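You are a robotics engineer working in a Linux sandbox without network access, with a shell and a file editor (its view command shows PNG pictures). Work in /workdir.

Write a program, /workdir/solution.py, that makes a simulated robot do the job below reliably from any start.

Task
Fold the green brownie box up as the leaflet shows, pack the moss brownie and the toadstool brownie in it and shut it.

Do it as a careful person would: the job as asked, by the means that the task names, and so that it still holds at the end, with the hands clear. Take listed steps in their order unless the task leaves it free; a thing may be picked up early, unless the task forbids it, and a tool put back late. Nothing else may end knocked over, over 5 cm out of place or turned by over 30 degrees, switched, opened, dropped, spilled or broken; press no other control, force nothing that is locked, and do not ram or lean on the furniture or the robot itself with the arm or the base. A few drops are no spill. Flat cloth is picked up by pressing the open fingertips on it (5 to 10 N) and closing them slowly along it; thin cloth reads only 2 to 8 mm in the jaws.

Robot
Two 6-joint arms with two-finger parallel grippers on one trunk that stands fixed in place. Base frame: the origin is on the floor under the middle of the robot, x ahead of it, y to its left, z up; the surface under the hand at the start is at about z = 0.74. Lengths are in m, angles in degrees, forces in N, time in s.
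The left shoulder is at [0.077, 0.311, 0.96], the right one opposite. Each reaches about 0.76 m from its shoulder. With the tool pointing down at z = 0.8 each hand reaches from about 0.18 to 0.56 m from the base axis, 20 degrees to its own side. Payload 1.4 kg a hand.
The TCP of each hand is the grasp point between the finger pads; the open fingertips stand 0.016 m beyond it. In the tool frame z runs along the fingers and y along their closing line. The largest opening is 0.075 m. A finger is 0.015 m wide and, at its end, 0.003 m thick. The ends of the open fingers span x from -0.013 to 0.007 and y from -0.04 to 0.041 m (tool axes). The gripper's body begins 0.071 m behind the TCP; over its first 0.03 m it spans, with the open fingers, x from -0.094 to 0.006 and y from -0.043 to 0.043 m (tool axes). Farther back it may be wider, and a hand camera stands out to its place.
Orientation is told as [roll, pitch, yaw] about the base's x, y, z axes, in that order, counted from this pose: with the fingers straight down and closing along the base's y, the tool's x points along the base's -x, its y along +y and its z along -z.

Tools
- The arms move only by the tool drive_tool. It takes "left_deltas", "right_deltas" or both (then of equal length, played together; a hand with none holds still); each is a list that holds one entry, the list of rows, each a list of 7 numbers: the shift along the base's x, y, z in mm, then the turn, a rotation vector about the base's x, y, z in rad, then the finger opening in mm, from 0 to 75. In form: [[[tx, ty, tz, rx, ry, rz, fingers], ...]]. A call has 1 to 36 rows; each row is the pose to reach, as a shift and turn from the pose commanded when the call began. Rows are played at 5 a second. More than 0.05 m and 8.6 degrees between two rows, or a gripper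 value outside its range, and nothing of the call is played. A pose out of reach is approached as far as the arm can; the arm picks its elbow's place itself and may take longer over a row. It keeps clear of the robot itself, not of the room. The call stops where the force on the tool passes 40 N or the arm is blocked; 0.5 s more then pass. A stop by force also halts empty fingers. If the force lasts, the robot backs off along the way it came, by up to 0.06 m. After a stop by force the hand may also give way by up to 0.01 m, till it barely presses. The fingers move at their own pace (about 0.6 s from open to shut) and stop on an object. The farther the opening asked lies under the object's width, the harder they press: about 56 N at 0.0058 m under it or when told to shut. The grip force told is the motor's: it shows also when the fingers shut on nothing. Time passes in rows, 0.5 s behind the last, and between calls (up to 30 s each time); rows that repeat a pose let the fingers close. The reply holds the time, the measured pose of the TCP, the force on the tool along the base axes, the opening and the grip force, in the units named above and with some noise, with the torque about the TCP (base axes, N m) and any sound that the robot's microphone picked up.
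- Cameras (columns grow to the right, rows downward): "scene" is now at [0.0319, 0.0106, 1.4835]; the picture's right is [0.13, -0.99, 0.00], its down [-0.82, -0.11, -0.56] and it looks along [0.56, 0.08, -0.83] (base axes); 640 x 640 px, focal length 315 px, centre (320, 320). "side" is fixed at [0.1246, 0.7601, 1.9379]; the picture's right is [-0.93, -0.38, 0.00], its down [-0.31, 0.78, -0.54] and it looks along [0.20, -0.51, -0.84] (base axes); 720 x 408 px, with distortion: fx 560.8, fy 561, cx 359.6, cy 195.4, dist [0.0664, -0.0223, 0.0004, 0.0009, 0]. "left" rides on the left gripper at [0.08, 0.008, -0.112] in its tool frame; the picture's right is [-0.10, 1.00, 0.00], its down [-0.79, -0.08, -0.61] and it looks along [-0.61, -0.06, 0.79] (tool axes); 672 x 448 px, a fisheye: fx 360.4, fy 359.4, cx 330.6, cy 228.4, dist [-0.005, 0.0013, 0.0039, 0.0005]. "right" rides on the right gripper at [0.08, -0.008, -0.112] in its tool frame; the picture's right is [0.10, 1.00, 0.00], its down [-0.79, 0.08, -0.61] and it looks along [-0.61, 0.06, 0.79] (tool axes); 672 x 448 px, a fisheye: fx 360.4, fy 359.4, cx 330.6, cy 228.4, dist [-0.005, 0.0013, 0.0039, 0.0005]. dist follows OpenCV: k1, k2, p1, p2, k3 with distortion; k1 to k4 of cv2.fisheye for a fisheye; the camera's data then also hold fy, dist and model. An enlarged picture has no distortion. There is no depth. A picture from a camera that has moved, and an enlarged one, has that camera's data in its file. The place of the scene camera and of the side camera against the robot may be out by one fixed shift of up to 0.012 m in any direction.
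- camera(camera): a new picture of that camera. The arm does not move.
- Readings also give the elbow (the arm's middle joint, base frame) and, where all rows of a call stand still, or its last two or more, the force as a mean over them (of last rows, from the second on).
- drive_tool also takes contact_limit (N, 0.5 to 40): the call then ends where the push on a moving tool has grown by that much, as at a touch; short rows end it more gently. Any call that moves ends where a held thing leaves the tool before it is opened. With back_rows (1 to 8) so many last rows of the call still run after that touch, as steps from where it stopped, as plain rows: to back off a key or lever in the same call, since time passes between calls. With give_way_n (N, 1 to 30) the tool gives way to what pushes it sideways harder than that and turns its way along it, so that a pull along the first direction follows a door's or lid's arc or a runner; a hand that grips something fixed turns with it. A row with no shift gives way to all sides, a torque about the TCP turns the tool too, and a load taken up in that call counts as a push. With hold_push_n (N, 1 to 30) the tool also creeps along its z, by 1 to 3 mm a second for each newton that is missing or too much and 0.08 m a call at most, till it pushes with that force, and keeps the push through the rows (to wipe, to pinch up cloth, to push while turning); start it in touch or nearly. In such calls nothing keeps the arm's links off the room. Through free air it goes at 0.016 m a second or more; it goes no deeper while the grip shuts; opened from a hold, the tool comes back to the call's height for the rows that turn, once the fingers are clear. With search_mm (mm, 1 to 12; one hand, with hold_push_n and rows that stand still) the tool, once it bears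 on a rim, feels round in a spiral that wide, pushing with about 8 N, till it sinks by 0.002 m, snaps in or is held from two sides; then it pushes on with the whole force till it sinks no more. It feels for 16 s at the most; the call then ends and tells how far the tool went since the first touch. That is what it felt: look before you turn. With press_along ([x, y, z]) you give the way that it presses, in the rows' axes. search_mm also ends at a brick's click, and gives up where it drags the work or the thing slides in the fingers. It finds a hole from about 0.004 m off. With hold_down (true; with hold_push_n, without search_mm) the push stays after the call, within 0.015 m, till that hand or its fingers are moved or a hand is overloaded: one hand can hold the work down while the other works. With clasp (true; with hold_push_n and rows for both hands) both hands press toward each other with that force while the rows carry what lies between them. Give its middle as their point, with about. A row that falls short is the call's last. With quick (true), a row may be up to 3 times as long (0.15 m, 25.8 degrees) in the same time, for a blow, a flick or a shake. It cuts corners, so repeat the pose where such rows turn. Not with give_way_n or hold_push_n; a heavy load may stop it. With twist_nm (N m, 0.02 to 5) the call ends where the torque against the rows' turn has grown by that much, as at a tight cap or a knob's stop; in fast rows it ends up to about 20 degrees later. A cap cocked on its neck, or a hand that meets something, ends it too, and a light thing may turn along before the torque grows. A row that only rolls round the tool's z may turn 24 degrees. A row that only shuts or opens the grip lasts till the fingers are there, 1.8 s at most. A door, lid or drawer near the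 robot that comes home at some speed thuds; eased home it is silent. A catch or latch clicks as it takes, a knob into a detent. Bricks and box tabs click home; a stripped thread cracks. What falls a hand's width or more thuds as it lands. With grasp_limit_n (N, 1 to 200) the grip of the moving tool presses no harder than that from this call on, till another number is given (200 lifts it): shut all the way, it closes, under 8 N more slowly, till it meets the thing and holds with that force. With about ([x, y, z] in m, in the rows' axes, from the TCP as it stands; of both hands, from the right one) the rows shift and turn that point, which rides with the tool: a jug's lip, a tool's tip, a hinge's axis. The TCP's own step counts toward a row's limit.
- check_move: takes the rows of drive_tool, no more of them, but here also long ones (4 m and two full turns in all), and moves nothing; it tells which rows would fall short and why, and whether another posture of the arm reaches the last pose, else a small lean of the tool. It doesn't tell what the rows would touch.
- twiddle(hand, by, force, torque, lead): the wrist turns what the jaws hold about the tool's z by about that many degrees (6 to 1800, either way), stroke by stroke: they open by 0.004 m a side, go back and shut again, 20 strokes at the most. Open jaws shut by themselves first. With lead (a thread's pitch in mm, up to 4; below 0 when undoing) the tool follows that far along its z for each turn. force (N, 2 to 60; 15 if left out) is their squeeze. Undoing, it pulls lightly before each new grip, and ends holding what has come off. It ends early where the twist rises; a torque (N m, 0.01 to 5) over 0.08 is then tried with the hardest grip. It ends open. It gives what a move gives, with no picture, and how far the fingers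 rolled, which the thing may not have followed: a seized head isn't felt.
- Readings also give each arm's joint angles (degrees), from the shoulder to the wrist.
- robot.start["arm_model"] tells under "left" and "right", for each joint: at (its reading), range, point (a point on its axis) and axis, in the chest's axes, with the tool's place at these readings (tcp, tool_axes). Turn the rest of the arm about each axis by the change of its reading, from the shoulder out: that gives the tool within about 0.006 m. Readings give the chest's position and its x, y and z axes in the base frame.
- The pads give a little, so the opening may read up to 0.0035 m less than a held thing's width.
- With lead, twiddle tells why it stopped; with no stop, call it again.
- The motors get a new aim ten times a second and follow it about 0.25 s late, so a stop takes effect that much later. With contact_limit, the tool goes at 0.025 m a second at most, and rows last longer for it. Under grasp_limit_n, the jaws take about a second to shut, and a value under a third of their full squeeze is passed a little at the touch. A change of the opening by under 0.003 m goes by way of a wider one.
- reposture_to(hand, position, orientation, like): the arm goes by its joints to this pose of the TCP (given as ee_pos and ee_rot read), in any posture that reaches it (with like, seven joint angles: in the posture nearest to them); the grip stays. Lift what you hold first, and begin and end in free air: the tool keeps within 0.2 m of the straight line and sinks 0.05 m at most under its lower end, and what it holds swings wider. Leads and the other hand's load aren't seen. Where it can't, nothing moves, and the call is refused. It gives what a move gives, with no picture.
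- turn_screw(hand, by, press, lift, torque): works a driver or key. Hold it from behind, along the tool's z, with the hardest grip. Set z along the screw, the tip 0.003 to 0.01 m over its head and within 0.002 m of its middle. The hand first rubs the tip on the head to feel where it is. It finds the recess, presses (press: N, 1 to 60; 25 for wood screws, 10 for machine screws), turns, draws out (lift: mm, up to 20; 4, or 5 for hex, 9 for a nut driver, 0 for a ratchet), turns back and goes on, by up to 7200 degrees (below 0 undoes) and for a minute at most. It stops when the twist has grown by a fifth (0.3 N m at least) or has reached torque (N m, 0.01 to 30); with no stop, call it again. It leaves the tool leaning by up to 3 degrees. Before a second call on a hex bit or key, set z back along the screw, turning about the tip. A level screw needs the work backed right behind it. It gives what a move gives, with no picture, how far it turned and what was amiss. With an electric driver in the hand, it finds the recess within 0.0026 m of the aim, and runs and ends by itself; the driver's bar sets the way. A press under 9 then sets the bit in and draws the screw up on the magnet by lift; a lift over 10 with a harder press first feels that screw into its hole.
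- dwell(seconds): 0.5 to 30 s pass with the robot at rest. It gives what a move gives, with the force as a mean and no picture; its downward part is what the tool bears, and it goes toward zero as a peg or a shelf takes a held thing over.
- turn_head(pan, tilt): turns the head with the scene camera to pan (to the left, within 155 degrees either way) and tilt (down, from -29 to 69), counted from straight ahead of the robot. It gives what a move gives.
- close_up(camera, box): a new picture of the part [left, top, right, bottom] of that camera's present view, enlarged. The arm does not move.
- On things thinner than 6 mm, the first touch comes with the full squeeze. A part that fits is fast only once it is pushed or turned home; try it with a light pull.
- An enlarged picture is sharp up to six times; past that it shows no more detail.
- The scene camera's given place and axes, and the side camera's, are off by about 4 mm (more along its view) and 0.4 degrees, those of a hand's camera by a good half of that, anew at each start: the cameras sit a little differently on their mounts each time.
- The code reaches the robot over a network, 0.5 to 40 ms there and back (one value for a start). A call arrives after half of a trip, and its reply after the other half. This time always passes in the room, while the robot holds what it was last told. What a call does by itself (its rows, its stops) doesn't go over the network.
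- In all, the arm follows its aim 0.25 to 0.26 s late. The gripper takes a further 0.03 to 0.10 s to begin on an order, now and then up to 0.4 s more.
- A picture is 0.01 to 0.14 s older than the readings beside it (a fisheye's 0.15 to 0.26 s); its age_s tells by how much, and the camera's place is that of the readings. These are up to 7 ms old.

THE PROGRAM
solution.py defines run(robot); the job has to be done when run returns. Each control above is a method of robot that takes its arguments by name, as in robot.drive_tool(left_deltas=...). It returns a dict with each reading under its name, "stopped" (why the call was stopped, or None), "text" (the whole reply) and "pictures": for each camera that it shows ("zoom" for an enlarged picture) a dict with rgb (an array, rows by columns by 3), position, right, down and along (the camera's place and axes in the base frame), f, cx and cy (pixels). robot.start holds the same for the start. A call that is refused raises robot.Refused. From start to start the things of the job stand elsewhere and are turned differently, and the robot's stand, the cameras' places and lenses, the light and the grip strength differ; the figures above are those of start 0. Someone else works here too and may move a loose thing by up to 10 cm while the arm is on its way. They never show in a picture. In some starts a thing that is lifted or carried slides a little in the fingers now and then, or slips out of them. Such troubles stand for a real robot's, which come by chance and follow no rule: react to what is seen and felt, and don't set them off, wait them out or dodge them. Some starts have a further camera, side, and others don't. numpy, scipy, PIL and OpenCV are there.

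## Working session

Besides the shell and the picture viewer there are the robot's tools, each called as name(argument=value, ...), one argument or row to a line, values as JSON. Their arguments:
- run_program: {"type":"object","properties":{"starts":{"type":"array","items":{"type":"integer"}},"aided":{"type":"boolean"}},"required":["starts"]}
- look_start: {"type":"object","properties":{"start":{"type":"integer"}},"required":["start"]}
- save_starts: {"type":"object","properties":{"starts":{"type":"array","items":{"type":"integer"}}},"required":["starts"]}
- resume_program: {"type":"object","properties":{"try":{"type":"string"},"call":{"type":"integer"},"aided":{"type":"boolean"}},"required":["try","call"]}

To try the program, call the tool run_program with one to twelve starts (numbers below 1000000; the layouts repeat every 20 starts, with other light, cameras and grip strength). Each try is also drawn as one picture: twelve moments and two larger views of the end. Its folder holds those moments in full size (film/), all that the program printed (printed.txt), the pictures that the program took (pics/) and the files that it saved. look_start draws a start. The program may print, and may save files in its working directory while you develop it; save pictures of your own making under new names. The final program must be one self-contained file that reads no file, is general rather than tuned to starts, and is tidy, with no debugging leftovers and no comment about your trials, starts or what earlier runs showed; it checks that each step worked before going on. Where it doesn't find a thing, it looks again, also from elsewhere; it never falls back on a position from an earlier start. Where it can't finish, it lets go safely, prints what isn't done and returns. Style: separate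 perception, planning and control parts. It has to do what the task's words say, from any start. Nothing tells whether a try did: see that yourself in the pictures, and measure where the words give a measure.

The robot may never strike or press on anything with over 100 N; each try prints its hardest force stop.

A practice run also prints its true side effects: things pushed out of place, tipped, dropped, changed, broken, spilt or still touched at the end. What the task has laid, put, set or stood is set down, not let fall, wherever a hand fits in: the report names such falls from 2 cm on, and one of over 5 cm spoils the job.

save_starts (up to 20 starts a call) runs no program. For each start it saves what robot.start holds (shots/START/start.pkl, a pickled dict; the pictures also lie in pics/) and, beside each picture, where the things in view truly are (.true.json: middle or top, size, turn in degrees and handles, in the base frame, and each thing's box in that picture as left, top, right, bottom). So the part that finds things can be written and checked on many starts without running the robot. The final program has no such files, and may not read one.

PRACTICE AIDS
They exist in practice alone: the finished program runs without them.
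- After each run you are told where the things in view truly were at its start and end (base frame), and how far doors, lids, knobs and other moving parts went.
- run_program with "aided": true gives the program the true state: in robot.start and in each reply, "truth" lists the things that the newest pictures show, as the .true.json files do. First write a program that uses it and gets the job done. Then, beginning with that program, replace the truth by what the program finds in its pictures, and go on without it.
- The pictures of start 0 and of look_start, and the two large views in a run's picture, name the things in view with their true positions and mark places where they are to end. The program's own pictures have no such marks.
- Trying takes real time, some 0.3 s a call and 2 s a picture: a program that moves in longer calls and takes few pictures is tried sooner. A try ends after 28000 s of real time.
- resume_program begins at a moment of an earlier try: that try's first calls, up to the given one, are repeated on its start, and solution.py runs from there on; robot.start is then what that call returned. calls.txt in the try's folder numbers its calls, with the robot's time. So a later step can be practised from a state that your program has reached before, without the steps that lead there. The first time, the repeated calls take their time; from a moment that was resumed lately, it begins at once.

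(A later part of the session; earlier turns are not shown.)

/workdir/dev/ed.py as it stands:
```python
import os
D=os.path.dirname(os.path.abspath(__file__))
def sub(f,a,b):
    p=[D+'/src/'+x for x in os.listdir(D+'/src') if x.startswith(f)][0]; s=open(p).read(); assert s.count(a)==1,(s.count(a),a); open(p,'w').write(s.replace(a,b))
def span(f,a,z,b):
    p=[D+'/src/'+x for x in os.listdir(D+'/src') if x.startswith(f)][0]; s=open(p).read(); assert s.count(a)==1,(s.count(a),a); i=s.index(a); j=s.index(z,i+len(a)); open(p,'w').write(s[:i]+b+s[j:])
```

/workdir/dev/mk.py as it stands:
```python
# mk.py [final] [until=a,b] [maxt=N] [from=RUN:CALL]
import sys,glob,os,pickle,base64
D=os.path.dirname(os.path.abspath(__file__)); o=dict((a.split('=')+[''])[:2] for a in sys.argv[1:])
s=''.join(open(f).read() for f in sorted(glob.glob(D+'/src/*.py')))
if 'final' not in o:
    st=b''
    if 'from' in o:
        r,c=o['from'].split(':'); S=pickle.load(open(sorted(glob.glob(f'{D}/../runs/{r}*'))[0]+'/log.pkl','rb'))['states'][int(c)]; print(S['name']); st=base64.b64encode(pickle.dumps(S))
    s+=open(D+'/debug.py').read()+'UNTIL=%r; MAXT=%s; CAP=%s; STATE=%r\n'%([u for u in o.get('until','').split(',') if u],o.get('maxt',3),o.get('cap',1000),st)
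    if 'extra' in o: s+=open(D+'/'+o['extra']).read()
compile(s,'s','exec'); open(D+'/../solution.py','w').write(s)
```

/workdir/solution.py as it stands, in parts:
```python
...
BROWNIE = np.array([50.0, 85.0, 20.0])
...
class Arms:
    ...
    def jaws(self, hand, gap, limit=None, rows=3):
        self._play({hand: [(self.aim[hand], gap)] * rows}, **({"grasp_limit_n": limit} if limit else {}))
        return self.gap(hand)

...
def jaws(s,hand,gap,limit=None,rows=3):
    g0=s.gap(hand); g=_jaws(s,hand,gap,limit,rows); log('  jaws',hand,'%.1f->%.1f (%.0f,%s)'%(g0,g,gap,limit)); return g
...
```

```bash
cd /workdir && sed -n 498,642p dev/src/e_job.py && cat dev/src/d_control.py
```

```text
    # ---------------------------------------------- packing and shutting --------------------------------------------

    def pack(self, name):
        self.release_tray()
        self.restore_tray()
        self.park(*HANDS)
        self.eyes.look("scene")
        brownie = self.eyes.find_brownie(name)
        if not self.lies_well(brownie):
            self.carry(name, brownie)
            self.park("left")
            self.belief.stir(3, 1.5)
            self.eyes.look("scene")
            brownie = self.eyes.find_brownie(name)
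        if self.lies_well(brownie):
            self.packed.add(name)

    def lies_well(self, brownie):
        """Whether it lies in the tray and leaves room for the wings and the flap."""
        corners = apply(inv(self.belief.base) @ brownie, block((-0.5, 0.5), (-0.5, 0.5), (0,)) * BROWNIE)
        return np.abs(corners[:, 0]).max() < 63 and -HALF < corners[:, 1].min() and corners[:, 1].max() < 50

    def carry(self, name, brownie):
        opening = 60 if in_tray(self.belief.base, brownie) else 72
        for _ in range(3):
            brownie, tilt, roll = brownie_pick(brownie)
            self.arms.travel(110, left=(lifted(brownie_grip(brownie, tilt, roll), 40), opening))
            self.arms.wait(0.5)
            expected, brownie = brownie, self.eyes.measure_brownie(self.eyes.view("left"), name, brownie, 110)
            if brownie is None:
                raise Stumble(f"the {name} isn't under the hand")
            distance, angle = apart(expected, brownie)
            if distance < 15 and angle < 10:
                break
        grip = brownie_grip(brownie, tilt, roll)
        self.arms.reach("left", lifted(grip, 20))
        self.arms.move(free=False, left=[Step(grip, rows=3)])
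        self.grasp_gently(name)
        pitch = max(0, BERTH_TILT - tilt)  # it turns level between the pads as it is set down
        berth = brownie_grip(BERTHS[name], tilt + pitch, roll)
        self.picked_at, self.arms.carrying = grip, True
        for _ in range(3):
            over = self.belief.base @ lifted(berth, 90 + 0.6 * pitch)
            self.arms.travel(self.CARRY, left=(leaned_within_reach("left", over), None))
            self.eyes.look("left")
            if not self.arms.holds_brownie("left"):
                raise Stumble(f"the {name} slipped out of the hand")
            if apart(over, self.belief.base @ lifted(berth, 90 + 0.6 * pitch))[0] < 8:
                break
        self.arms.reach("left", self.belief.base @ lifted(berth, 26 + 0.3 * pitch))
        self.move(8, free=False, left=[Step(lifted(berth, 0.5), rows=4)])
        self.picked_at, self.arms.carrying = None, False
        self.arms.jaws("left", 56)
        self.move(15, left=[Step(lifted(berth, 30)), Step(lifted(berth, 80))])

    def grasp_gently(self, name):
        """The jaws shut by steps and may overrun, and a brownie crumbles; so they use the least force that bears it."""
        for clearance in (2, 1, 0, -1):
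            self.arms.jaws("left", BROWNIE[0] + clearance, 200, rows=2)
            if self.arms.jaws("left", 0, 2, rows=5) < BROWNIE[0] - 4.3:  # it reads this much narrower once it is held
                break
        if not self.arms.holds_brownie("left"):
            raise Stumble(f"the jaws missed the {name}")

    def lid_angle(self):
        return self.angle("back wall", "lid")

    def tuck_lid(self):
        """The right hand swings the lid forward against the left, which then tucks the flap in."""
        self.release_tray()
        self.restore_tray()
        self.approach("left", fence(92), 0)
        self.move(left=[Step(fence(74.5))])
        behind = lid_pusher(min(50, self.angle("back wall") + self.angle("lid") / 3), 0, 20, 30, 22).T
        way = [upper_tip_at(-260, 220, 70, 1, 30, 15), upper_tip_at(-250, 100, 35, 1, 30, 15), behind]
        self.arms.swing("right", [self.belief.base @ T for T in way], 30)
        self.move(free=False, right=LID_RAISE)
        lead = self.lower_lid(LID_RAISE[-1], 0)
        self.move(left=[Step(fence(115)), flap_pusher(115, 150)])
        self.belief.stir(5, 3, 0.5)
        self.belief.expect({"back wall": 89}, 3)
        self.belief.expect({"lid": 55}, 8)
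        self.eyes.look("scene", "left", "right")
        if self.lid_angle() < 132:
            raise Stumble("the wings didn't go in")
        home = FLAP_HOME.placed(shift(*self.poise_flap()))
        self.move(5, free=False, left=[home], right=[LID_DOWN.placed(shift(0, 0, lead))])
        self.lower_lid(LID_DOWN, lead)
        self.move(free=False, left=[flap_pusher(95, 90)])
        self.belief.stir(4, 2, 0.5)
        self.belief.expect(self.TUCKED, 6)
        self.eyes.look("scene", "left", guesses=[{"lid": 75, "flap": 62}])
        if not flap_inside(self.belief.angles):
            raise Stumble("the flap didn't go in")
        self.move(left=[flap_pusher(95, 150), Step(lid_presser(135))])

    def lower_lid(self, step, lead):
        """Aims the right hand ever lower till it is down at this step; gives the height that it adds to the aim."""
        for _ in range(4):
            if (above := self.off("right", step)[2]) < 2.5:
                break
            lead -= 0.8 * above
            self.move(free=False, right=[step.placed(shift(0, 0, lead))])
        return lead

    def poise_flap(self):
        """Swings the flap in over the front wall and sees that it is far enough in; gives what it adds to the aim."""
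        above, *swing, swung = flap_swing(self.belief.angles)
        self.move(left=[above])
        self.move(12, free=False, left=swing)
        lead = np.zeros(3)  # the arm and the tray both give way
        for step, lid in ((swung, self.angle("lid")), (FLAP_POISED, 63)):
            for _ in range(4):
                self.move(8, free=False, left=[step.placed(shift(*lead))])
                lead -= self.off("left", step) * [0, 0.7, 0.7]
                self.belief.stir(3, 1.5, 0.5)
                self.belief.expect({"back wall": 89}, 2)
                self.belief.expect({"lid": lid, "flap": 106}, 8)
                self.eyes.look("scene", "left", guesses=[{"flap": 58}])
                if self.angle("flap") < 75:
                    raise Stumble("the finger slipped off the flap")
                if self.off("left", step)[1] < 3.5:
                    break
        return lead

    def press_lid(self):
        """Presses the lid home and holds it till its crease has given."""
        if apart(self.arms.pose("left"), self.belief.base @ lid_presser(135))[0] > 25:
            self.approach("left", lid_presser(135), 0, 170)
        self.move(free=False, left=[Step(lid_presser(66), rows=10), Step(lid_presser(65), push=-8 * Z, rows=5)])
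        if self.off("left", Step(lid_presser(65)))[2] > 2:
            self.arms.press("left", 15)
        self.arms.move(free=False, right=[Step(backed(self.arms.pose("right"), 60))])
        self.arms.wait(15)
        self.rise("left", 55)
        self.park(*HANDS)
        self.arms.wait(5)
        self.belief.stir(4, 2)
        self.belief.expect(self.SHUT, 5)
        self.eyes.look("scene", guesses=[{"lid": 72, "flap": 99}, {"back wall": 52, "lid": 48, "flap": 60}])
        self.shut = self.lid_angle() > 174 and flap_inside(self.belief.angles)


def run(robot):
    Job(robot).run()


# ====================================================== control =======================================================

class Arms:
    """Drives the soft arms to true poses: makes up for their errors, their friction and their give under load."""
    STIFFNESS = np.radians([70.0, 70.0, 70.0, 25.0, 10.0, 10.0])  # N m for a degree of lag
    DEAD_BAND = np.array([0.35, 1.2, 1.0, 0.9, 0.8, 0.7])         # lag with which a joint comes to rest
    MOST_LAG, MOST_OFFSET = 9.0, 105.0                            # beyond these the robot takes the arm for blocked
    FLEX = 7.0                                                    # by which dragging fingertips trail their reading

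    def __init__(self, robot, belief):
        self.robot, self.belief, self.reading = robot, belief, robot.start
        self.aim = {h: self.read(h) for h in HANDS}
        self.opening = {h: self.gap(h) for h in HANDS}
        self.push = {h: np.zeros(3) for h in HANDS}
        self.band = {h: {1: self.DEAD_BAND.copy(), -1: -self.DEAD_BAND} for h in HANDS}
        self.adrift = set()  # hands whose aims are only known roughly, since a call has ended early
        self.heard, self.carrying = "", False

    def call(self, name, **arguments):
        try:
            reply = getattr(self.robot, name)(**arguments)
        except self.robot.Refused as refusal:
            raise Stumble(f"{name} was refused: {refusal}") from refusal
        if "left_ee_pos" in reply:
            self.reading = reply
        self.heard += str(reply.get("heard", ""))
        return reply

    def wait(self, seconds):
        self.call("dwell", seconds=seconds)

    def read(self, hand):
        R = Rotation.from_euler("xyz", self.reading[hand + "_ee_rot"], degrees=True).as_matrix() @ TOOL_DOWN
        return pose(R, 1000 * np.array(self.reading[hand + "_ee_pos"]))

    def joints(self, hand):
        return inverse_kinematics(hand, self.read(hand))

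    def pose(self, hand):
        return tool_pose(hand, self.joints(hand) + self.belief.joint_errors(hand))

    def gap(self, hand):
        return 1000 * self.reading[hand + "_finger_gap"]

    def holds_brownie(self, hand):
        return self.gap(hand) > 30 and self.reading[hand + "_grip_force"] > 0.5

    def force(self, hand):
        return np.array(self.reading[hand + "_contact_force"])

    def tip_moment(self, hand):
        return self.reading[hand + "_moment"] - np.cross(self.read(hand)[:3, :3] @ TIP, self.force(hand)) / 1000

    def loaded(self, hand):
        return np.linalg.norm(self.push[hand]) > 5

    def move(self, pace=30.0, spin=6.0, free=True, **paths):
        """Plays each hand's steps, at most `pace` mm and `spin` degrees a row; `free` says that it touches nothing."""
        planned = {h: self._rows(h, steps, pace, spin) for h, steps in paths.items()}
        before = {h: self.joints(h) for h in paths}
        self._play({h: rows + rows[-1:] for h, (rows, _) in planned.items()})
        for h, (_, way) in planned.items():
            if free and not self.push[h].any() and h not in self.adrift:
                self._learn_friction(h, way, before[h])

    def reach(self, hand, T, gap=None, tolerance=2.0):
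        """Moves through free air, and again while the fingertips are off by more than the tolerance."""
        for _ in range(3):
            self.move(**{hand: [Step(T, gap)]})
            if np.linalg.norm(apply(self.pose(hand), TIP) - apply(T, TIP)) < tolerance:
                return

    def travel(self, height, **goals):
        """goals: hand -> (pose, opening)."""
        self.anchor(*goals)
        self.move(46, 8.2, **{h: route(h, self.pose(h), T, height, gap) for h, (T, gap) in goals.items()})

    def swing(self, hand, poses, gap=None):
        self.anchor(hand)
        self.move(46, 8.2, **{hand: [Step(T, gap) for T in joint_path(hand, [self.pose(hand), *poses])]})

    def anchor(self, *hands):
        """Rows count from the robot's aim; so a hand whose aim is in doubt is told to aim at just where it stands."""
        for hand in sorted(self.adrift.intersection(hands)):
            here, reading = self.read(hand), self.reading
            with suppress(Stumble):
                reply = self.call("reposture_to", hand=hand, position=reading[hand + "_ee_pos"],
                                  orientation=reading[hand + "_ee_rot"], like=reading[hand + "_joint angles"])
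                self.aim[hand], self.push[hand] = self.read(hand) if reply["stopped"] else here, np.zeros(3)
                if not reply["stopped"]:
                    self.adrift.remove(hand)

    def press(self, hand, force, rows=4):
        """Presses straight down from where the hand is; with no force it takes the load off."""
        self.move(free=False, **{hand: [Step(self.pose(hand), push=-force * Z, rows=rows)]})

    def slide(self, hand, goal, force):
        """Slides to the goal while it presses down; leads the aim on till the friction gives."""
        way = (goal - self.pose(hand))[:3, 3] * [1, 1, 0]
        way /= np.linalg.norm(way)
        push, goal = force * (0.45 * way - Z), shift(*self.FLEX * way) @ goal
        aim = goal
        self.move(15, **{hand: [Step(self.pose(hand), push=push), Step(aim, push=push)]})
        for _ in range(4):
            short = (apply(goal, TIP) - apply(self.pose(hand), TIP)) * [1, 1, 0]
            if short @ way < 5:
                break
            aim = shift(*short) @ aim
            self.move(15, **{hand: [Step(aim, push=push, rows=2)]})

    def nudge(self, hand, axis, degrees, rows=1):
        """Turns the aim about the fingertips, whatever the load."""
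        turned = about(apply(self.aim[hand], TIP), axis, degrees) @ self.aim[hand]
        self._play({hand: [(turned, self.opening[hand])] * rows})

    def jaws(self, hand, gap, limit=None, rows=3):
        self._play({hand: [(self.aim[hand], gap)] * rows}, **({"grasp_limit_n": limit} if limit else {}))
        return self.gap(hand)

    def _rows(self, hand, steps, pace, spin):
        """The aims for the steps, and the way that each joint goes last."""
        T, gap, push, rest = self.pose(hand), self.opening[hand], self.push[hand], self.joints(hand)
        low, high = self.band[hand][-1], self.band[hand][1]
        lead = np.clip(inverse_kinematics(hand, self.aim[hand]) - rest, low, high) * (not push.any())
        rows, way = [], np.zeros(6)
        for step in steps:
            count = int(np.ceil(max(step.rows, *np.divide(apart(T, step.T), [pace, spin]))))
            end_gap = gap if step.gap is None else step.gap
            for s in np.arange(1, count + 1) / count:
                here = blend(T, step.T, s)
                q = inverse_kinematics(hand, here) - self.belief.joint_errors(hand)
                moves = np.abs(q - rest) > 0.12
                way = np.where(moves, np.sign(q - rest), way)
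                lead = np.where(moves, np.where(q > rest, high, low), lead)
                rest = np.where(moves, q, rest)
                lag = joint_torques(hand, q, push + (step.push - push) * s, apply(here, step.at)) / self.STIFFNESS
                offset = apart(here, tool_pose(hand, q + lag))[0]
                lag /= max(1.0, abs(lag[1]) / self.MOST_LAG, offset / self.MOST_OFFSET)
                rows.append((tool_pose(hand, q + lead + lag), gap + (end_gap - gap) * s))
            T, gap, push = step.T, end_gap, step.push
        self.push[hand] = push
        return rows, way

    def _learn_friction(self, hand, way, before):
        q = self.joints(hand)
        lag = inverse_kinematics(hand, self.aim[hand]) - q
        for j in np.flatnonzero(way):
            side = int(way[j])
            band = self.band[hand][side]
            if abs(q[j] - before[j]) > 0.12 or side * lag[j] > side * band[j]:
                band[j] += 0.6 * (side * np.clip(side * lag[j], 0, 2.2 * self.DEAD_BAND[j]) - band[j])

    def _play(self, rows, **options):
        timeline = []
        for k in range(max(map(len, rows.values()))):
            timeline += self._bridged({h: r[min(k, len(r) - 1)] for h, r in rows.items()}, timeline and timeline[-1])
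        while timeline:
            chunk, timeline = timeline[:36], timeline[36:]
            start = {h: (self.aim[h], self.opening[h]) for h in HANDS}
            deltas = {h + "_deltas": [[self._delta(h, *row[h]) for row in chunk]] for h in chunk[0]}
            reply = self.call("drive_tool", **deltas, **options)
            for h in chunk[0]:
                self.aim[h], self.opening[h] = chunk[-1][h]
            if reply["stopped"]:
                timeline = self._after_stop(reply["stopped"], start, chunk + timeline)
            elif cut := next((reply[key] for key in reply if "out of reach" in key), None):
                timeline = self._after_shortfall(cut, start, chunk + timeline)

    def _after_stop(self, why, start, rows):
        """A stop leaves both aims where the hands stand. Gives the rows to go on with, if it was a false alarm."""
        self.aim, self.adrift = {h: self.read(h) for h in HANDS}, set(HANDS)
        row = re.search(r"row (\d+)", why)
        if self.carrying or not row or "held thing left" not in why:
            self.push = {h: np.zeros(3) for h in HANDS}
            self._give_up(why, rows[0])
        rest = [{**start, **later} for later in rows[int(row[1]) - 1:]]
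        return self._bridged(rest[0]) + rest[1:]

    def _after_shortfall(self, why, start, rows):
        """A row out of reach ends the call on the way to it. Gives the rows to go on with, if little was missing."""
        told = re.search(r"row (\d+).*short by ([\d.]+) m and ([\d.]+) degrees", why)
        row, distance, angle = (int(told[1]), 1000 * float(told[2]), float(told[3])) if told else (1, np.inf, np.inf)
        for h, (missed, _) in rows[row - 1].items():
            last = [start, *rows][row - 1][h][0]
            self.aim[h] = blend(missed, last, min(1, distance / max(1, apart(missed, last)[0])))
        self.adrift.update(rows[0])
        if distance > 7 or angle > 5:
            self._give_up(why, rows[0])
        return rows[row:] and self._bridged(rows[row]) + rows[row + 1:]

    def _give_up(self, why, hands):
        self.opening.update({h: self.gap(h) for h in hands if self.opening[h] > self.gap(h)})
        raise Stumble(why)

    def _bridged(self, row, start=None):
        """The row, cut up into as many as the robot takes."""
        start = start or {h: (self.aim[h], self.opening[h]) for h in row}
        spans = np.array([apart(start[h][0], row[h][0]) for h in row])
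        parts = int(np.ceil(max(1, (spans / [48.0, 8.3]).max())))
        return [{h: (blend(start[h][0], row[h][0], i / parts), row[h][1]) for h in row} for i in range(1, parts + 1)]

    def _delta(self, hand, T, gap):
        A = self.aim[hand]
        return [float(n) for n in (*T[:3, 3] - A[:3, 3], *rotvec(T[:3, :3] @ A[:3, :3].T), np.clip(gap, 0, 75))]
```

```bash
cd /workdir && python3 - <<'E'
import sys; sys.path.insert(0,'dev')
from ed import *
sub('e','''        for clearance in (2, 1, 0, -1):
            self.arms.jaws("left", BROWNIE[0] + clearance, 200, rows=2)
            if self.arms.jaws("left", 0, 2, rows=5) < BROWNIE[0] - 4.3:  # it reads this much narrower once it is held
                break
''','''        for limit in (2, 2.5, 2.5):
            self.arms.jaws("left", BROWNIE[0] + 2, 200, rows=2)
            if self.arms.jaws("left", 0, limit, rows=5) < BROWNIE[0] - 3.7:  # it reads this much narrower when held
                break
''')
E
python3 dev/mk.py final && awk 'length>120' solution.py | wc -l && (python3 -m pyflakes solution.py 2>/dev/null; true) && grep -n "open(\|pickle\|debug" solution.py; cp -r dev/src dev/old/src_070; cp solution.py dev/old/solution_070.py
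```

```text
0
```

run_program(
  starts=[20003,21006,22008,23010,24014,25015,26016,27018,28007,29017,30004,31012],
)

```text
start 20003: the program ran to its end; ended at 794 s after 444 calls; force stops 0; side effects: none; picture: runs/070_start20003/film.png
truly, at the start (base frame, m): green brownie box middle [0.489, -0.118, 0.741], turned 151.0 degrees; moss brownie middle [0.385, 0.184, 0.758], turned -79.0 degrees; green brownie box inside top [0.489, -0.12, 0.743], turned 151.0 degrees; toadstool brownie middle [0.502, 0.208, 0.758], turned -79.0 degrees; wafer ridge roll middle [0.348, 0.47, 0.76], turned 0.0 degrees; green brownie box right back ear middle [0.352, -0.153, 0.741], turned to 0.0 degrees (shut 90.0, open 0.0); marble wafer board middle [0.348, 0.47, 0.748], turned -90.0 degrees; cottage door middle [0.458, 0.522, 0.775], turned -90.0 degrees; green brownie box back wall middle [0.439, -0.208, 0.741], turned to -0.0 degrees (shut 90.0, open 0.0); green brownie box right lid wing middle [0.31, -0.252, 0.741], turned to 0.0 degrees (shut 90.0, open 0.0); green brownie box right side middle [0.399, -0.068, 0.741], turned to -0.0 degrees (shut 90.0, open 0.0); green brownie box lid middle [0.391, -0.294, 0.741], turned to -0.0 degrees (shut 90.0, open 0.0); cottage fence middle [0.458, 0.425, 0.771], turned -90.0 degrees; forked fir half middle [0.508, 0.512, 0.788], turned -90.0 degrees; forked fir half middle [0.508, 0.408, 0.788], turned -90.0 degrees; fir drying rack middle [0.508, 0.46, 0.749], turned -90.0 degrees
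truly, at the end (base frame, m): green brownie box middle [0.412, -0.101, 0.741], turned -178.0 degrees; moss brownie middle [0.382, -0.115, 0.753], turned -176.0 degrees; green brownie box inside top [0.412, -0.103, 0.743], turned -178.0 degrees; toadstool brownie middle [0.44, -0.11, 0.753], turned -178.0 degrees; wafer ridge roll middle [0.348, 0.47, 0.76], turned 0.0 degrees; marble wafer board middle [0.348, 0.47, 0.748], turned -90.0 degrees; cottage fence middle [0.458, 0.425, 0.771], turned -90.0 degrees; cottage door middle [0.458, 0.522, 0.775], turned -90.0 degrees; forked fir half middle [0.508, 0.408, 0.788], turned -90.0 degrees; forked fir half middle [0.508, 0.512, 0.788], turned -90.0 degrees; fir drying rack middle [0.508, 0.46, 0.749], turned -90.0 degrees; pointed fir half middle [0.558, 0.408, 0.792], turned -90.0 degrees; green brownie box right back ear middle [0.372, -0.171, 0.773], turned to 89.5 degrees (shut 90.0, open 0.0); pointed fir half middle [0.558, 0.512, 0.792], turned -90.0 degrees; green brownie box back wall middle [0.415, -0.174, 0.773], turned to 88.1 degrees (shut 90.0, open 0.0); marble brownie board middle [0.444, 0.196, 0.744], turned -79.0 degrees
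truly, parts that move: green brownie box right back ear turns from 90 (shut) to 0 (open) degrees: 0 at the start, -77.6 to 152.2 on the way, 89.5 at the end; green brownie box back wall turns from 90 (shut) to 0 (open) degrees: -0 at the start, -2.2 to 90.4 on the way, 88.1 at the end; green brownie box right lid wing turns from 90 (shut) to 0 (open) degrees: 0 at the start, 0 to 156.9 on the way, 93.1 at the end; green brownie box right side turns from 90 (shut) to 0 (open) degrees: -0 at the start, -0 to 161 on the way, 89.8 at the end; green brownie box lid turns from 90 (shut) to 0 (open) degrees: -0 at the start, -2.2 to 94.8 on the way, 94.7 at the end; green brownie box lid flap turns from 90 (shut) to 0 (open) degrees: -0 at the start, -19.9 to 115.3 on the way, 85.2 at the end; green brownie box left lid wing turns from 90 (shut) to 0 (open) degrees: 0 at the start, 0 to 156.1 on the way, 92.8 at the end; green brownie box left back ear turns from 90 (shut) to 0 (open) degrees: 0 at the start, -74.8 to 150.9 on the way, 89.5 at the end
The box is folded, packed and shut.

start 21006: the program ran to its end; ended at 726 s after 417 calls; force stops 0; side effects: none; picture: runs/070_start21006/film.png
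truly, at the start (base frame, m): green brownie box middle [0.448, -0.182, 0.741], turned 156.0 degrees; moss brownie middle [0.554, 0.151, 0.758], turned -120.0 degrees; green brownie box inside top [0.448, -0.183, 0.743], turned 156.0 degrees; toadstool brownie middle [0.658, 0.092, 0.758], turned -120.0 degrees; wafer ridge roll middle [0.348, 0.37, 0.76], turned 0.0 degrees; marble wafer board middle [0.348, 0.37, 0.748], turned -90.0 degrees; green brownie box lid flap middle [0.33, -0.451, 0.741], turned to -0.0 degrees (shut 90.0, open 0.0); cottage door middle [0.458, 0.422, 0.775], turned -90.0 degrees; green brownie box right lid wing middle [0.283, -0.332, 0.741], turned to 0.0 degrees (shut 90.0, open 0.0); green brownie box lid middle [0.367, -0.366, 0.741], turned to -0.0 degrees (shut 90.0, open 0.0); cottage fence middle [0.458, 0.325, 0.771], turned -90.0 degrees; forked fir half middle [0.508, 0.412, 0.788], turned -90.0 degrees; green brownie box left lid wing middle [0.449, -0.405, 0.741], turned to 0.0 degrees (shut 90.0, open 0.0); forked fir half middle [0.508, 0.308, 0.788], turned -90.0 degrees; fir drying rack middle [0.508, 0.36, 0.749], turned -90.0 degrees; pointed fir half middle [0.558, 0.412, 0.792], turned -90.0 degrees
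truly, at the end (base frame, m): green brownie box middle [0.419, -0.097, 0.741], turned -178.0 degrees; moss brownie middle [0.386, -0.11, 0.753], turned -174.0 degrees; green brownie box inside top [0.419, -0.099, 0.743], turned -178.0 degrees; toadstool brownie middle [0.448, -0.106, 0.753], turned -176.0 degrees; wafer ridge roll middle [0.348, 0.37, 0.76], turned 0.0 degrees; marble wafer board middle [0.348, 0.37, 0.748], turned -90.0 degrees; cottage door middle [0.458, 0.422, 0.775], turned -90.0 degrees; cottage fence middle [0.458, 0.325, 0.771], turned -90.0 degrees; forked fir half middle [0.508, 0.412, 0.788], turned -90.0 degrees; forked fir half middle [0.508, 0.308, 0.788], turned -90.0 degrees; fir drying rack middle [0.508, 0.36, 0.749], turned -90.0 degrees; pointed fir half middle [0.558, 0.412, 0.792], turned -90.0 degrees; green brownie box right back ear middle [0.38, -0.167, 0.773], turned to 89.5 degrees (shut 90.0, open 0.0); green brownie box back wall middle [0.423, -0.17, 0.773], turned to 88.1 degrees (shut 90.0, open 0.0); pointed fir half middle [0.558, 0.308, 0.792], turned -90.0 degrees; green brownie box left back ear middle [0.464, -0.164, 0.773], turned to 89.5 degrees (shut 90.0, open 0.0)
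truly, parts that move: green brownie box lid flap turns from 90 (shut) to 0 (open) degrees: -0 at the start, -18.1 to 116.7 on the way, 85.2 at the end; green brownie box right lid wing turns from 90 (shut) to 0 (open) degrees: 0 at the start, 0 to 157.3 on the way, 93.4 at the end; green brownie box lid turns from 90 (shut) to 0 (open) degrees: -0 at the start, -0.5 to 94.8 on the way, 94.7 at the end; green brownie box left lid wing turns from 90 (shut) to 0 (open) degrees: 0 at the start, 0 to 156.4 on the way, 92.6 at the end; green brownie box back wall turns from 90 (shut) to 0 (open) degrees: -0 at the start, -1.9 to 90.4 on the way, 88.1 at the end; green brownie box right back ear turns from 90 (shut) to 0 (open) degrees: 0 at the start, -77 to 152.7 on the way, 89.5 at the end; green brownie box right side turns from 90 (shut) to 0 (open) degrees: -0 at the start, -0 to 160.8 on the way, 90.1 at the end; green brownie box left back ear turns from 90 (shut) to 0 (open) degrees: 0 at the start, -74 to 151.2 on the way, 89.5 at the end
The box is folded, packed and shut.

start 22008: the program ran to its end; ended at 723 s after 417 calls; force stops 0; side effects: none; picture: runs/070_start22008/film.png
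truly, at the start (base frame, m): green brownie box middle [0.405, -0.176, 0.741], turned 158.0 degrees; moss brownie middle [0.344, 0.172, 0.758], turned -105.0 degrees; green brownie box inside top [0.405, -0.178, 0.743], turned 158.0 degrees; toadstool brownie middle [0.46, 0.142, 0.758], turned -105.0 degrees; wafer ridge roll middle [0.248, 0.42, 0.76], turned 0.0 degrees; cottage door middle [0.358, 0.472, 0.775], turned -90.0 degrees; marble wafer board middle [0.248, 0.42, 0.748], turned -90.0 degrees; green brownie box lid flap middle [0.296, -0.449, 0.741], turned to -0.0 degrees (shut 90.0, open 0.0); cottage fence middle [0.358, 0.375, 0.771], turned -90.0 degrees; forked fir half middle [0.408, 0.462, 0.788], turned -90.0 degrees; forked fir half middle [0.408, 0.358, 0.788], turned -90.0 degrees; green brownie box lid middle [0.331, -0.363, 0.741], turned to -0.0 degrees (shut 90.0, open 0.0); green brownie box right lid wing middle [0.246, -0.333, 0.741], turned to 0.0 degrees (shut 90.0, open 0.0); pointed fir half middle [0.458, 0.462, 0.792], turned -90.0 degrees; fir drying rack middle [0.408, 0.41, 0.749], turned -90.0 degrees; green brownie box left lid wing middle [0.414, -0.4, 0.741], turned to 0.0 degrees (shut 90.0, open 0.0)
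truly, at the end (base frame, m): green brownie box middle [0.413, -0.1, 0.741], turned -179.0 degrees; moss brownie middle [0.383, -0.111, 0.753], turned -179.0 degrees; green brownie box inside top [0.413, -0.102, 0.743], turned -179.0 degrees; toadstool brownie middle [0.442, -0.113, 0.753], turned 180.0 degrees; wafer ridge roll middle [0.248, 0.42, 0.76], turned 0.0 degrees; cottage door middle [0.358, 0.472, 0.775], turned -90.0 degrees; marble wafer board middle [0.248, 0.42, 0.748], turned -90.0 degrees; cottage fence middle [0.358, 0.375, 0.771], turned -90.0 degrees; forked fir half middle [0.408, 0.462, 0.788], turned -90.0 degrees; forked fir half middle [0.408, 0.358, 0.788], turned -90.0 degrees; fir drying rack middle [0.408, 0.41, 0.749], turned -90.0 degrees; pointed fir half middle [0.458, 0.462, 0.792], turned -90.0 degrees; pointed fir half middle [0.458, 0.358, 0.792], turned -90.0 degrees; green brownie box right back ear middle [0.372, -0.169, 0.773], turned to 89.5 degrees (shut 90.0, open 0.0); green brownie box back wall middle [0.414, -0.173, 0.773], turned to 88.1 degrees (shut 90.0, open 0.0); marble brownie board middle [0.402, 0.157, 0.744], turned -105.0 degrees
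truly, parts that move: green brownie box lid flap turns from 90 (shut) to 0 (open) degrees: -0 at the start, -10.8 to 114.3 on the way, 85.2 at the end; green brownie box lid turns from 90 (shut) to 0 (open) degrees: -0 at the start, -0.8 to 94.8 on the way, 94.7 at the end; green brownie box right lid wing turns from 90 (shut) to 0 (open) degrees: 0 at the start, -0.2 to 157.1 on the way, 93.2 at the end; green brownie box left lid wing turns from 90 (shut) to 0 (open) degrees: 0 at the start, 0 to 152.6 on the way, 90.6 at the end; green brownie box back wall turns from 90 (shut) to 0 (open) degrees: -0 at the start, -2.4 to 90.4 on the way, 88.1 at the end; green brownie box right back ear turns from 90 (shut) to 0 (open) degrees: 0 at the start, -76.8 to 152.7 on the way, 89.5 at the end; green brownie box right side turns from 90 (shut) to 0 (open) degrees: -0 at the start, -0 to 160.7 on the way, 89.8 at the end; green brownie box left back ear turns from 90 (shut) to 0 (open) degrees: 0 at the start, -75.1 to 150.4 on the way, 89.5 at the end
The box is folded, packed and shut.

start 23010: the program ran to its end; ended at 735 s after 423 calls; force stops 0; side effects: none; picture: runs/070_start23010/film.png
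truly, at the start (base frame, m): green brownie box middle [0.301, -0.074, 0.741], turned -179.0 degrees; moss brownie middle [0.508, 0.193, 0.758], turned 91.0 degrees; green brownie box inside top [0.301, -0.075, 0.743], turned -179.0 degrees; toadstool brownie middle [0.388, 0.19, 0.758], turned 91.0 degrees; marble brownie board middle [0.448, 0.191, 0.744], turned 91.0 degrees; green brownie box right side middle [0.198, -0.075, 0.741], turned to -0.0 degrees (shut 90.0, open 0.0); forked fir half middle [0.458, 0.408, 0.788], turned -90.0 degrees; cottage fence middle [0.408, 0.425, 0.771], turned -90.0 degrees; green brownie box front wall middle [0.299, 0.03, 0.741], turned to -0.0 degrees (shut 90.0, open 0.0); green brownie box back wall middle [0.302, -0.177, 0.741], turned to -0.0 degrees (shut 90.0, open 0.0); green brownie box inner wall middle [0.298, 0.099, 0.741], turned to -0.0 degrees (shut 90.0, open 0.0); green brownie box right front ear middle [0.196, 0.023, 0.741], turned to -0.0 degrees (shut 90.0, open 0.0); green brownie box right back ear middle [0.199, -0.173, 0.741], turned to 0.0 degrees (shut 90.0, open 0.0); pointed fir half middle [0.508, 0.408, 0.792], turned -90.0 degrees; green brownie box left side middle [0.404, -0.072, 0.741], turned to -0.0 degrees (shut 90.0, open 0.0); green brownie box wall top middle [0.299, 0.064, 0.741], turned to -0.0 degrees (shut 90.0, open 0.0)
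truly, at the end (base frame, m): green brownie box middle [0.418, -0.103, 0.741], turned -178.0 degrees; moss brownie middle [0.387, -0.114, 0.753], turned 4.0 degrees; green brownie box inside top [0.418, -0.104, 0.743], turned -178.0 degrees; toadstool brownie middle [0.449, -0.115, 0.753], turned 2.0 degrees; wafer ridge roll middle [0.298, 0.47, 0.76], turned 0.0 degrees; marble wafer board middle [0.298, 0.47, 0.748], turned -90.0 degrees; cottage fence middle [0.408, 0.425, 0.771], turned -90.0 degrees; cottage door middle [0.408, 0.522, 0.775], turned -90.0 degrees; forked fir half middle [0.458, 0.408, 0.788], turned -90.0 degrees; forked fir half middle [0.458, 0.512, 0.788], turned -90.0 degrees; fir drying rack middle [0.458, 0.46, 0.749], turned -90.0 degrees; pointed fir half middle [0.508, 0.408, 0.792], turned -90.0 degrees; pointed fir half middle [0.508, 0.512, 0.792], turned -90.0 degrees; green brownie box right back ear middle [0.378, -0.172, 0.773], turned to 89.5 degrees (shut 90.0, open 0.0); green brownie box back wall middle [0.42, -0.175, 0.773], turned to 88.1 degrees (shut 90.0, open 0.0); marble brownie board middle [0.448, 0.191, 0.744], turned 91.0 degrees
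truly, parts that move: green brownie box right side turns from 90 (shut) to 0 (open) degrees: -0 at the start, -0 to 160.9 on the way, 89.8 at the end; green brownie box front wall turns from 90 (shut) to 0 (open) degrees: -0 at the start, -8.5 to 90.4 on the way, 89.6 at the end; green brownie box back wall turns from 90 (shut) to 0 (open) degrees: -0 at the start, -2.4 to 90.4 on the way, 88.1 at the end; green brownie box inner wall turns from 90 (shut) to 0 (open) degrees: -0 at the start, -0.1 to 109.2 on the way, 90 at the end; green brownie box right front ear turns from 90 (shut) to 0 (open) degrees: -0 at the start, -77.5 to 151.3 on the way, 89.6 at the end; green brownie box right back ear turns from 90 (shut) to 0 (open) degrees: 0 at the start, -77.5 to 152.8 on the way, 89.5 at the end; green brownie box left side turns from 90 (shut) to 0 (open) degrees: -0 at the start, -0 to 160.2 on the way, 89.8 at the end; green brownie box wall top turns from 90 (shut) to 0 (open) degrees: -0 at the start, -0.3 to 96.4 on the way, 89.4 at the end
The box is folded, packed and shut.

start 24014: the program ran to its end; ended at 746 s after 426 calls; force stops 0; side effects: none; picture: runs/070_start24014/film.png
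truly, at the start (base frame, m): green brownie box middle [0.276, -0.108, 0.741], turned -166.0 degrees; moss brownie middle [0.425, 0.257, 0.758], turned 100.0 degrees; green brownie box inside top [0.276, -0.11, 0.743], turned -166.0 degrees; toadstool brownie middle [0.307, 0.237, 0.758], turned 100.0 degrees; green brownie box left side middle [0.376, -0.083, 0.741], turned to -0.0 degrees (shut 90.0, open 0.0); green brownie box back wall middle [0.301, -0.208, 0.741], turned to -0.0 degrees (shut 90.0, open 0.0); green brownie box left back ear middle [0.4, -0.178, 0.741], turned to 0.0 degrees (shut 90.0, open 0.0); green brownie box front wall middle [0.251, -0.008, 0.741], turned to -0.0 degrees (shut 90.0, open 0.0); green brownie box left front ear middle [0.353, 0.011, 0.741], turned to -0.0 degrees (shut 90.0, open 0.0); green brownie box right side middle [0.176, -0.133, 0.741], turned to -0.0 degrees (shut 90.0, open 0.0); green brownie box wall top middle [0.243, 0.026, 0.741], turned to -0.0 degrees (shut 90.0, open 0.0); green brownie box right back ear middle [0.2, -0.228, 0.741], turned to 0.0 degrees (shut 90.0, open 0.0); green brownie box inner wall middle [0.234, 0.059, 0.741], turned to -0.0 degrees (shut 90.0, open 0.0); marble brownie board middle [0.366, 0.247, 0.744], turned 100.0 degrees; green brownie box right front ear middle [0.153, -0.038, 0.741], turned to -0.0 degrees (shut 90.0, open 0.0); green brownie box lid middle [0.325, -0.304, 0.741], turned to -0.0 degrees (shut 90.0, open 0.0)
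truly, at the end (base frame, m): green brownie box middle [0.405, -0.106, 0.741], turned -179.0 degrees; moss brownie middle [0.376, -0.12, 0.753], turned 1.0 degrees; green brownie box inside top [0.405, -0.108, 0.743], turned -179.0 degrees; toadstool brownie middle [0.436, -0.116, 0.753], turned 1.0 degrees; wafer ridge roll middle [0.248, 0.47, 0.76], turned 0.0 degrees; cottage fence middle [0.358, 0.425, 0.771], turned -90.0 degrees; marble wafer board middle [0.248, 0.47, 0.748], turned -90.0 degrees; cottage door middle [0.358, 0.522, 0.775], turned -90.0 degrees; forked fir half middle [0.408, 0.408, 0.788], turned -90.0 degrees; forked fir half middle [0.408, 0.512, 0.788], turned -90.0 degrees; fir drying rack middle [0.408, 0.46, 0.749], turned -90.0 degrees; pointed fir half middle [0.458, 0.408, 0.792], turned -90.0 degrees; pointed fir half middle [0.458, 0.512, 0.792], turned -90.0 degrees; marble brownie board middle [0.366, 0.247, 0.744], turned 100.0 degrees; green brownie box right back ear middle [0.365, -0.175, 0.773], turned to 89.5 degrees (shut 90.0, open 0.0); green brownie box back wall middle [0.407, -0.179, 0.773], turned to 88.1 degrees (shut 90.0, open 0.0)
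truly, parts that move: green brownie box left side turns from 90 (shut) to 0 (open) degrees: -0 at the start, -0 to 160.5 on the way, 89.8 at the end; green brownie box back wall turns from 90 (shut) to 0 (open) degrees: -0 at the start, -2.2 to 90.4 on the way, 88.1 at the end; green brownie box left back ear turns from 90 (shut) to 0 (open) degrees: 0 at the start, -76.1 to 151.2 on the way, 89.5 at the end; green brownie box front wall turns from 90 (shut) to 0 (open) degrees: -0 at the start, -7.4 to 90.4 on the way, 89.6 at the end; green brownie box left front ear turns from 90 (shut) to 0 (open) degrees: -0 at the start, -76.1 to 151.1 on the way, 89.6 at the end; green brownie box right side turns from 90 (shut) to 0 (open) degrees: -0 at the start, -0 to 161 on the way, 90.8 at the end; green brownie box wall top turns from 90 (shut) to 0 (open) degrees: -0 at the start, -0.3 to 96.8 on the way, 88.8 at the end; green brownie box right back ear turns from 90 (shut) to 0 (open) degrees: 0 at the start, -77.6 to 152.6 on the way, 89.5 at the end
The box is folded, packed and shut.

start 25015: the program ran to its end; ended at 781 s after 455 calls; force stops 0; side effects: none; picture: runs/070_start25015/film.png
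truly, at the start (base frame, m): green brownie box middle [0.305, -0.119, 0.741], turned 176.0 degrees; moss brownie middle [0.519, 0.138, 0.758], turned 81.0 degrees; green brownie box inside top [0.305, -0.121, 0.743], turned 176.0 degrees; toadstool brownie middle [0.401, 0.156, 0.758], turned 81.0 degrees; wafer ridge roll middle [0.248, 0.42, 0.76], turned 0.0 degrees; cottage door middle [0.358, 0.472, 0.775], turned -90.0 degrees; marble wafer board middle [0.248, 0.42, 0.748], turned -90.0 degrees; cottage fence middle [0.358, 0.375, 0.771], turned -90.0 degrees; forked fir half middle [0.408, 0.462, 0.788], turned -90.0 degrees; green brownie box right side middle [0.202, -0.113, 0.741], turned to -0.0 degrees (shut 90.0, open 0.0); forked fir half middle [0.408, 0.358, 0.788], turned -90.0 degrees; green brownie box right front ear middle [0.208, -0.015, 0.741], turned to -0.0 degrees (shut 90.0, open 0.0); green brownie box front wall middle [0.311, -0.016, 0.741], turned to -0.0 degrees (shut 90.0, open 0.0); fir drying rack middle [0.408, 0.41, 0.749], turned -90.0 degrees; pointed fir half middle [0.458, 0.462, 0.792], turned -90.0 degrees; green brownie box wall top middle [0.314, 0.019, 0.741], turned to -0.0 degrees (shut 90.0, open 0.0)
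truly, at the end (base frame, m): green brownie box middle [0.406, -0.103, 0.741], turned -178.0 degrees; moss brownie middle [0.377, -0.112, 0.753], turned 3.0 degrees; green brownie box inside top [0.406, -0.105, 0.743], turned -178.0 degrees; toadstool brownie middle [0.437, -0.115, 0.753], turned 1.0 degrees; wafer ridge roll middle [0.248, 0.42, 0.76], turned 0.0 degrees; marble wafer board middle [0.248, 0.42, 0.748], turned -90.0 degrees; cottage door middle [0.358, 0.472, 0.775], turned -90.0 degrees; cottage fence middle [0.358, 0.375, 0.771], turned -90.0 degrees; forked fir half middle [0.408, 0.462, 0.788], turned -90.0 degrees; forked fir half middle [0.408, 0.358, 0.788], turned -90.0 degrees; fir drying rack middle [0.408, 0.41, 0.749], turned -90.0 degrees; pointed fir half middle [0.458, 0.462, 0.792], turned -90.0 degrees; pointed fir half middle [0.458, 0.358, 0.792], turned -90.0 degrees; green brownie box right back ear middle [0.366, -0.173, 0.773], turned to 89.5 degrees (shut 90.0, open 0.0); green brownie box back wall middle [0.408, -0.176, 0.773], turned to 88.1 degrees (shut 90.0, open 0.0); green brownie box left back ear middle [0.45, -0.17, 0.773], turned to 89.5 degrees (shut 90.0, open 0.0)
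truly, parts that move: green brownie box right side turns from 90 (shut) to 0 (open) degrees: -0 at the start, -0 to 160.8 on the way, 90.3 at the end; green brownie box right front ear turns from 90 (shut) to 0 (open) degrees: -0 at the start, -77.2 to 151.1 on the way, 89.6 at the end; green brownie box front wall turns from 90 (shut) to 0 (open) degrees: -0 at the start, -7.1 to 90.3 on the way, 89.6 at the end; green brownie box wall top turns from 90 (shut) to 0 (open) degrees: -0 at the start, -0.3 to 97.2 on the way, 89.1 at the end; green brownie box lid flap turns from 90 (shut) to 0 (open) degrees: -0 at the start, -18.3 to 113 on the way, 85.2 at the end; green brownie box lid turns from 90 (shut) to 0 (open) degrees: -0 at the start, -1 to 94.8 on the way, 94.7 at the end; green brownie box right lid wing turns from 90 (shut) to 0 (open) degrees: 0 at the start, -0.6 to 157.2 on the way, 93.5 at the end; green brownie box left lid wing turns from 90 (shut) to 0 (open) degrees: 0 at the start, 0 to 156.1 on the way, 92.6 at the end
Trying to pack the moss brownie: stopped in row 13 (left hand): the held thing left the tool; the commanded pose is now the measured one
The box is folded, packed and shut.

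start 26016: the program ran to its end; ended at 858 s after 539 calls; force stops 0; side effects: bake moss was dropped, not set down; moss brownie was let fall 6 cm into its place; picture: runs/070_start26016/film.png
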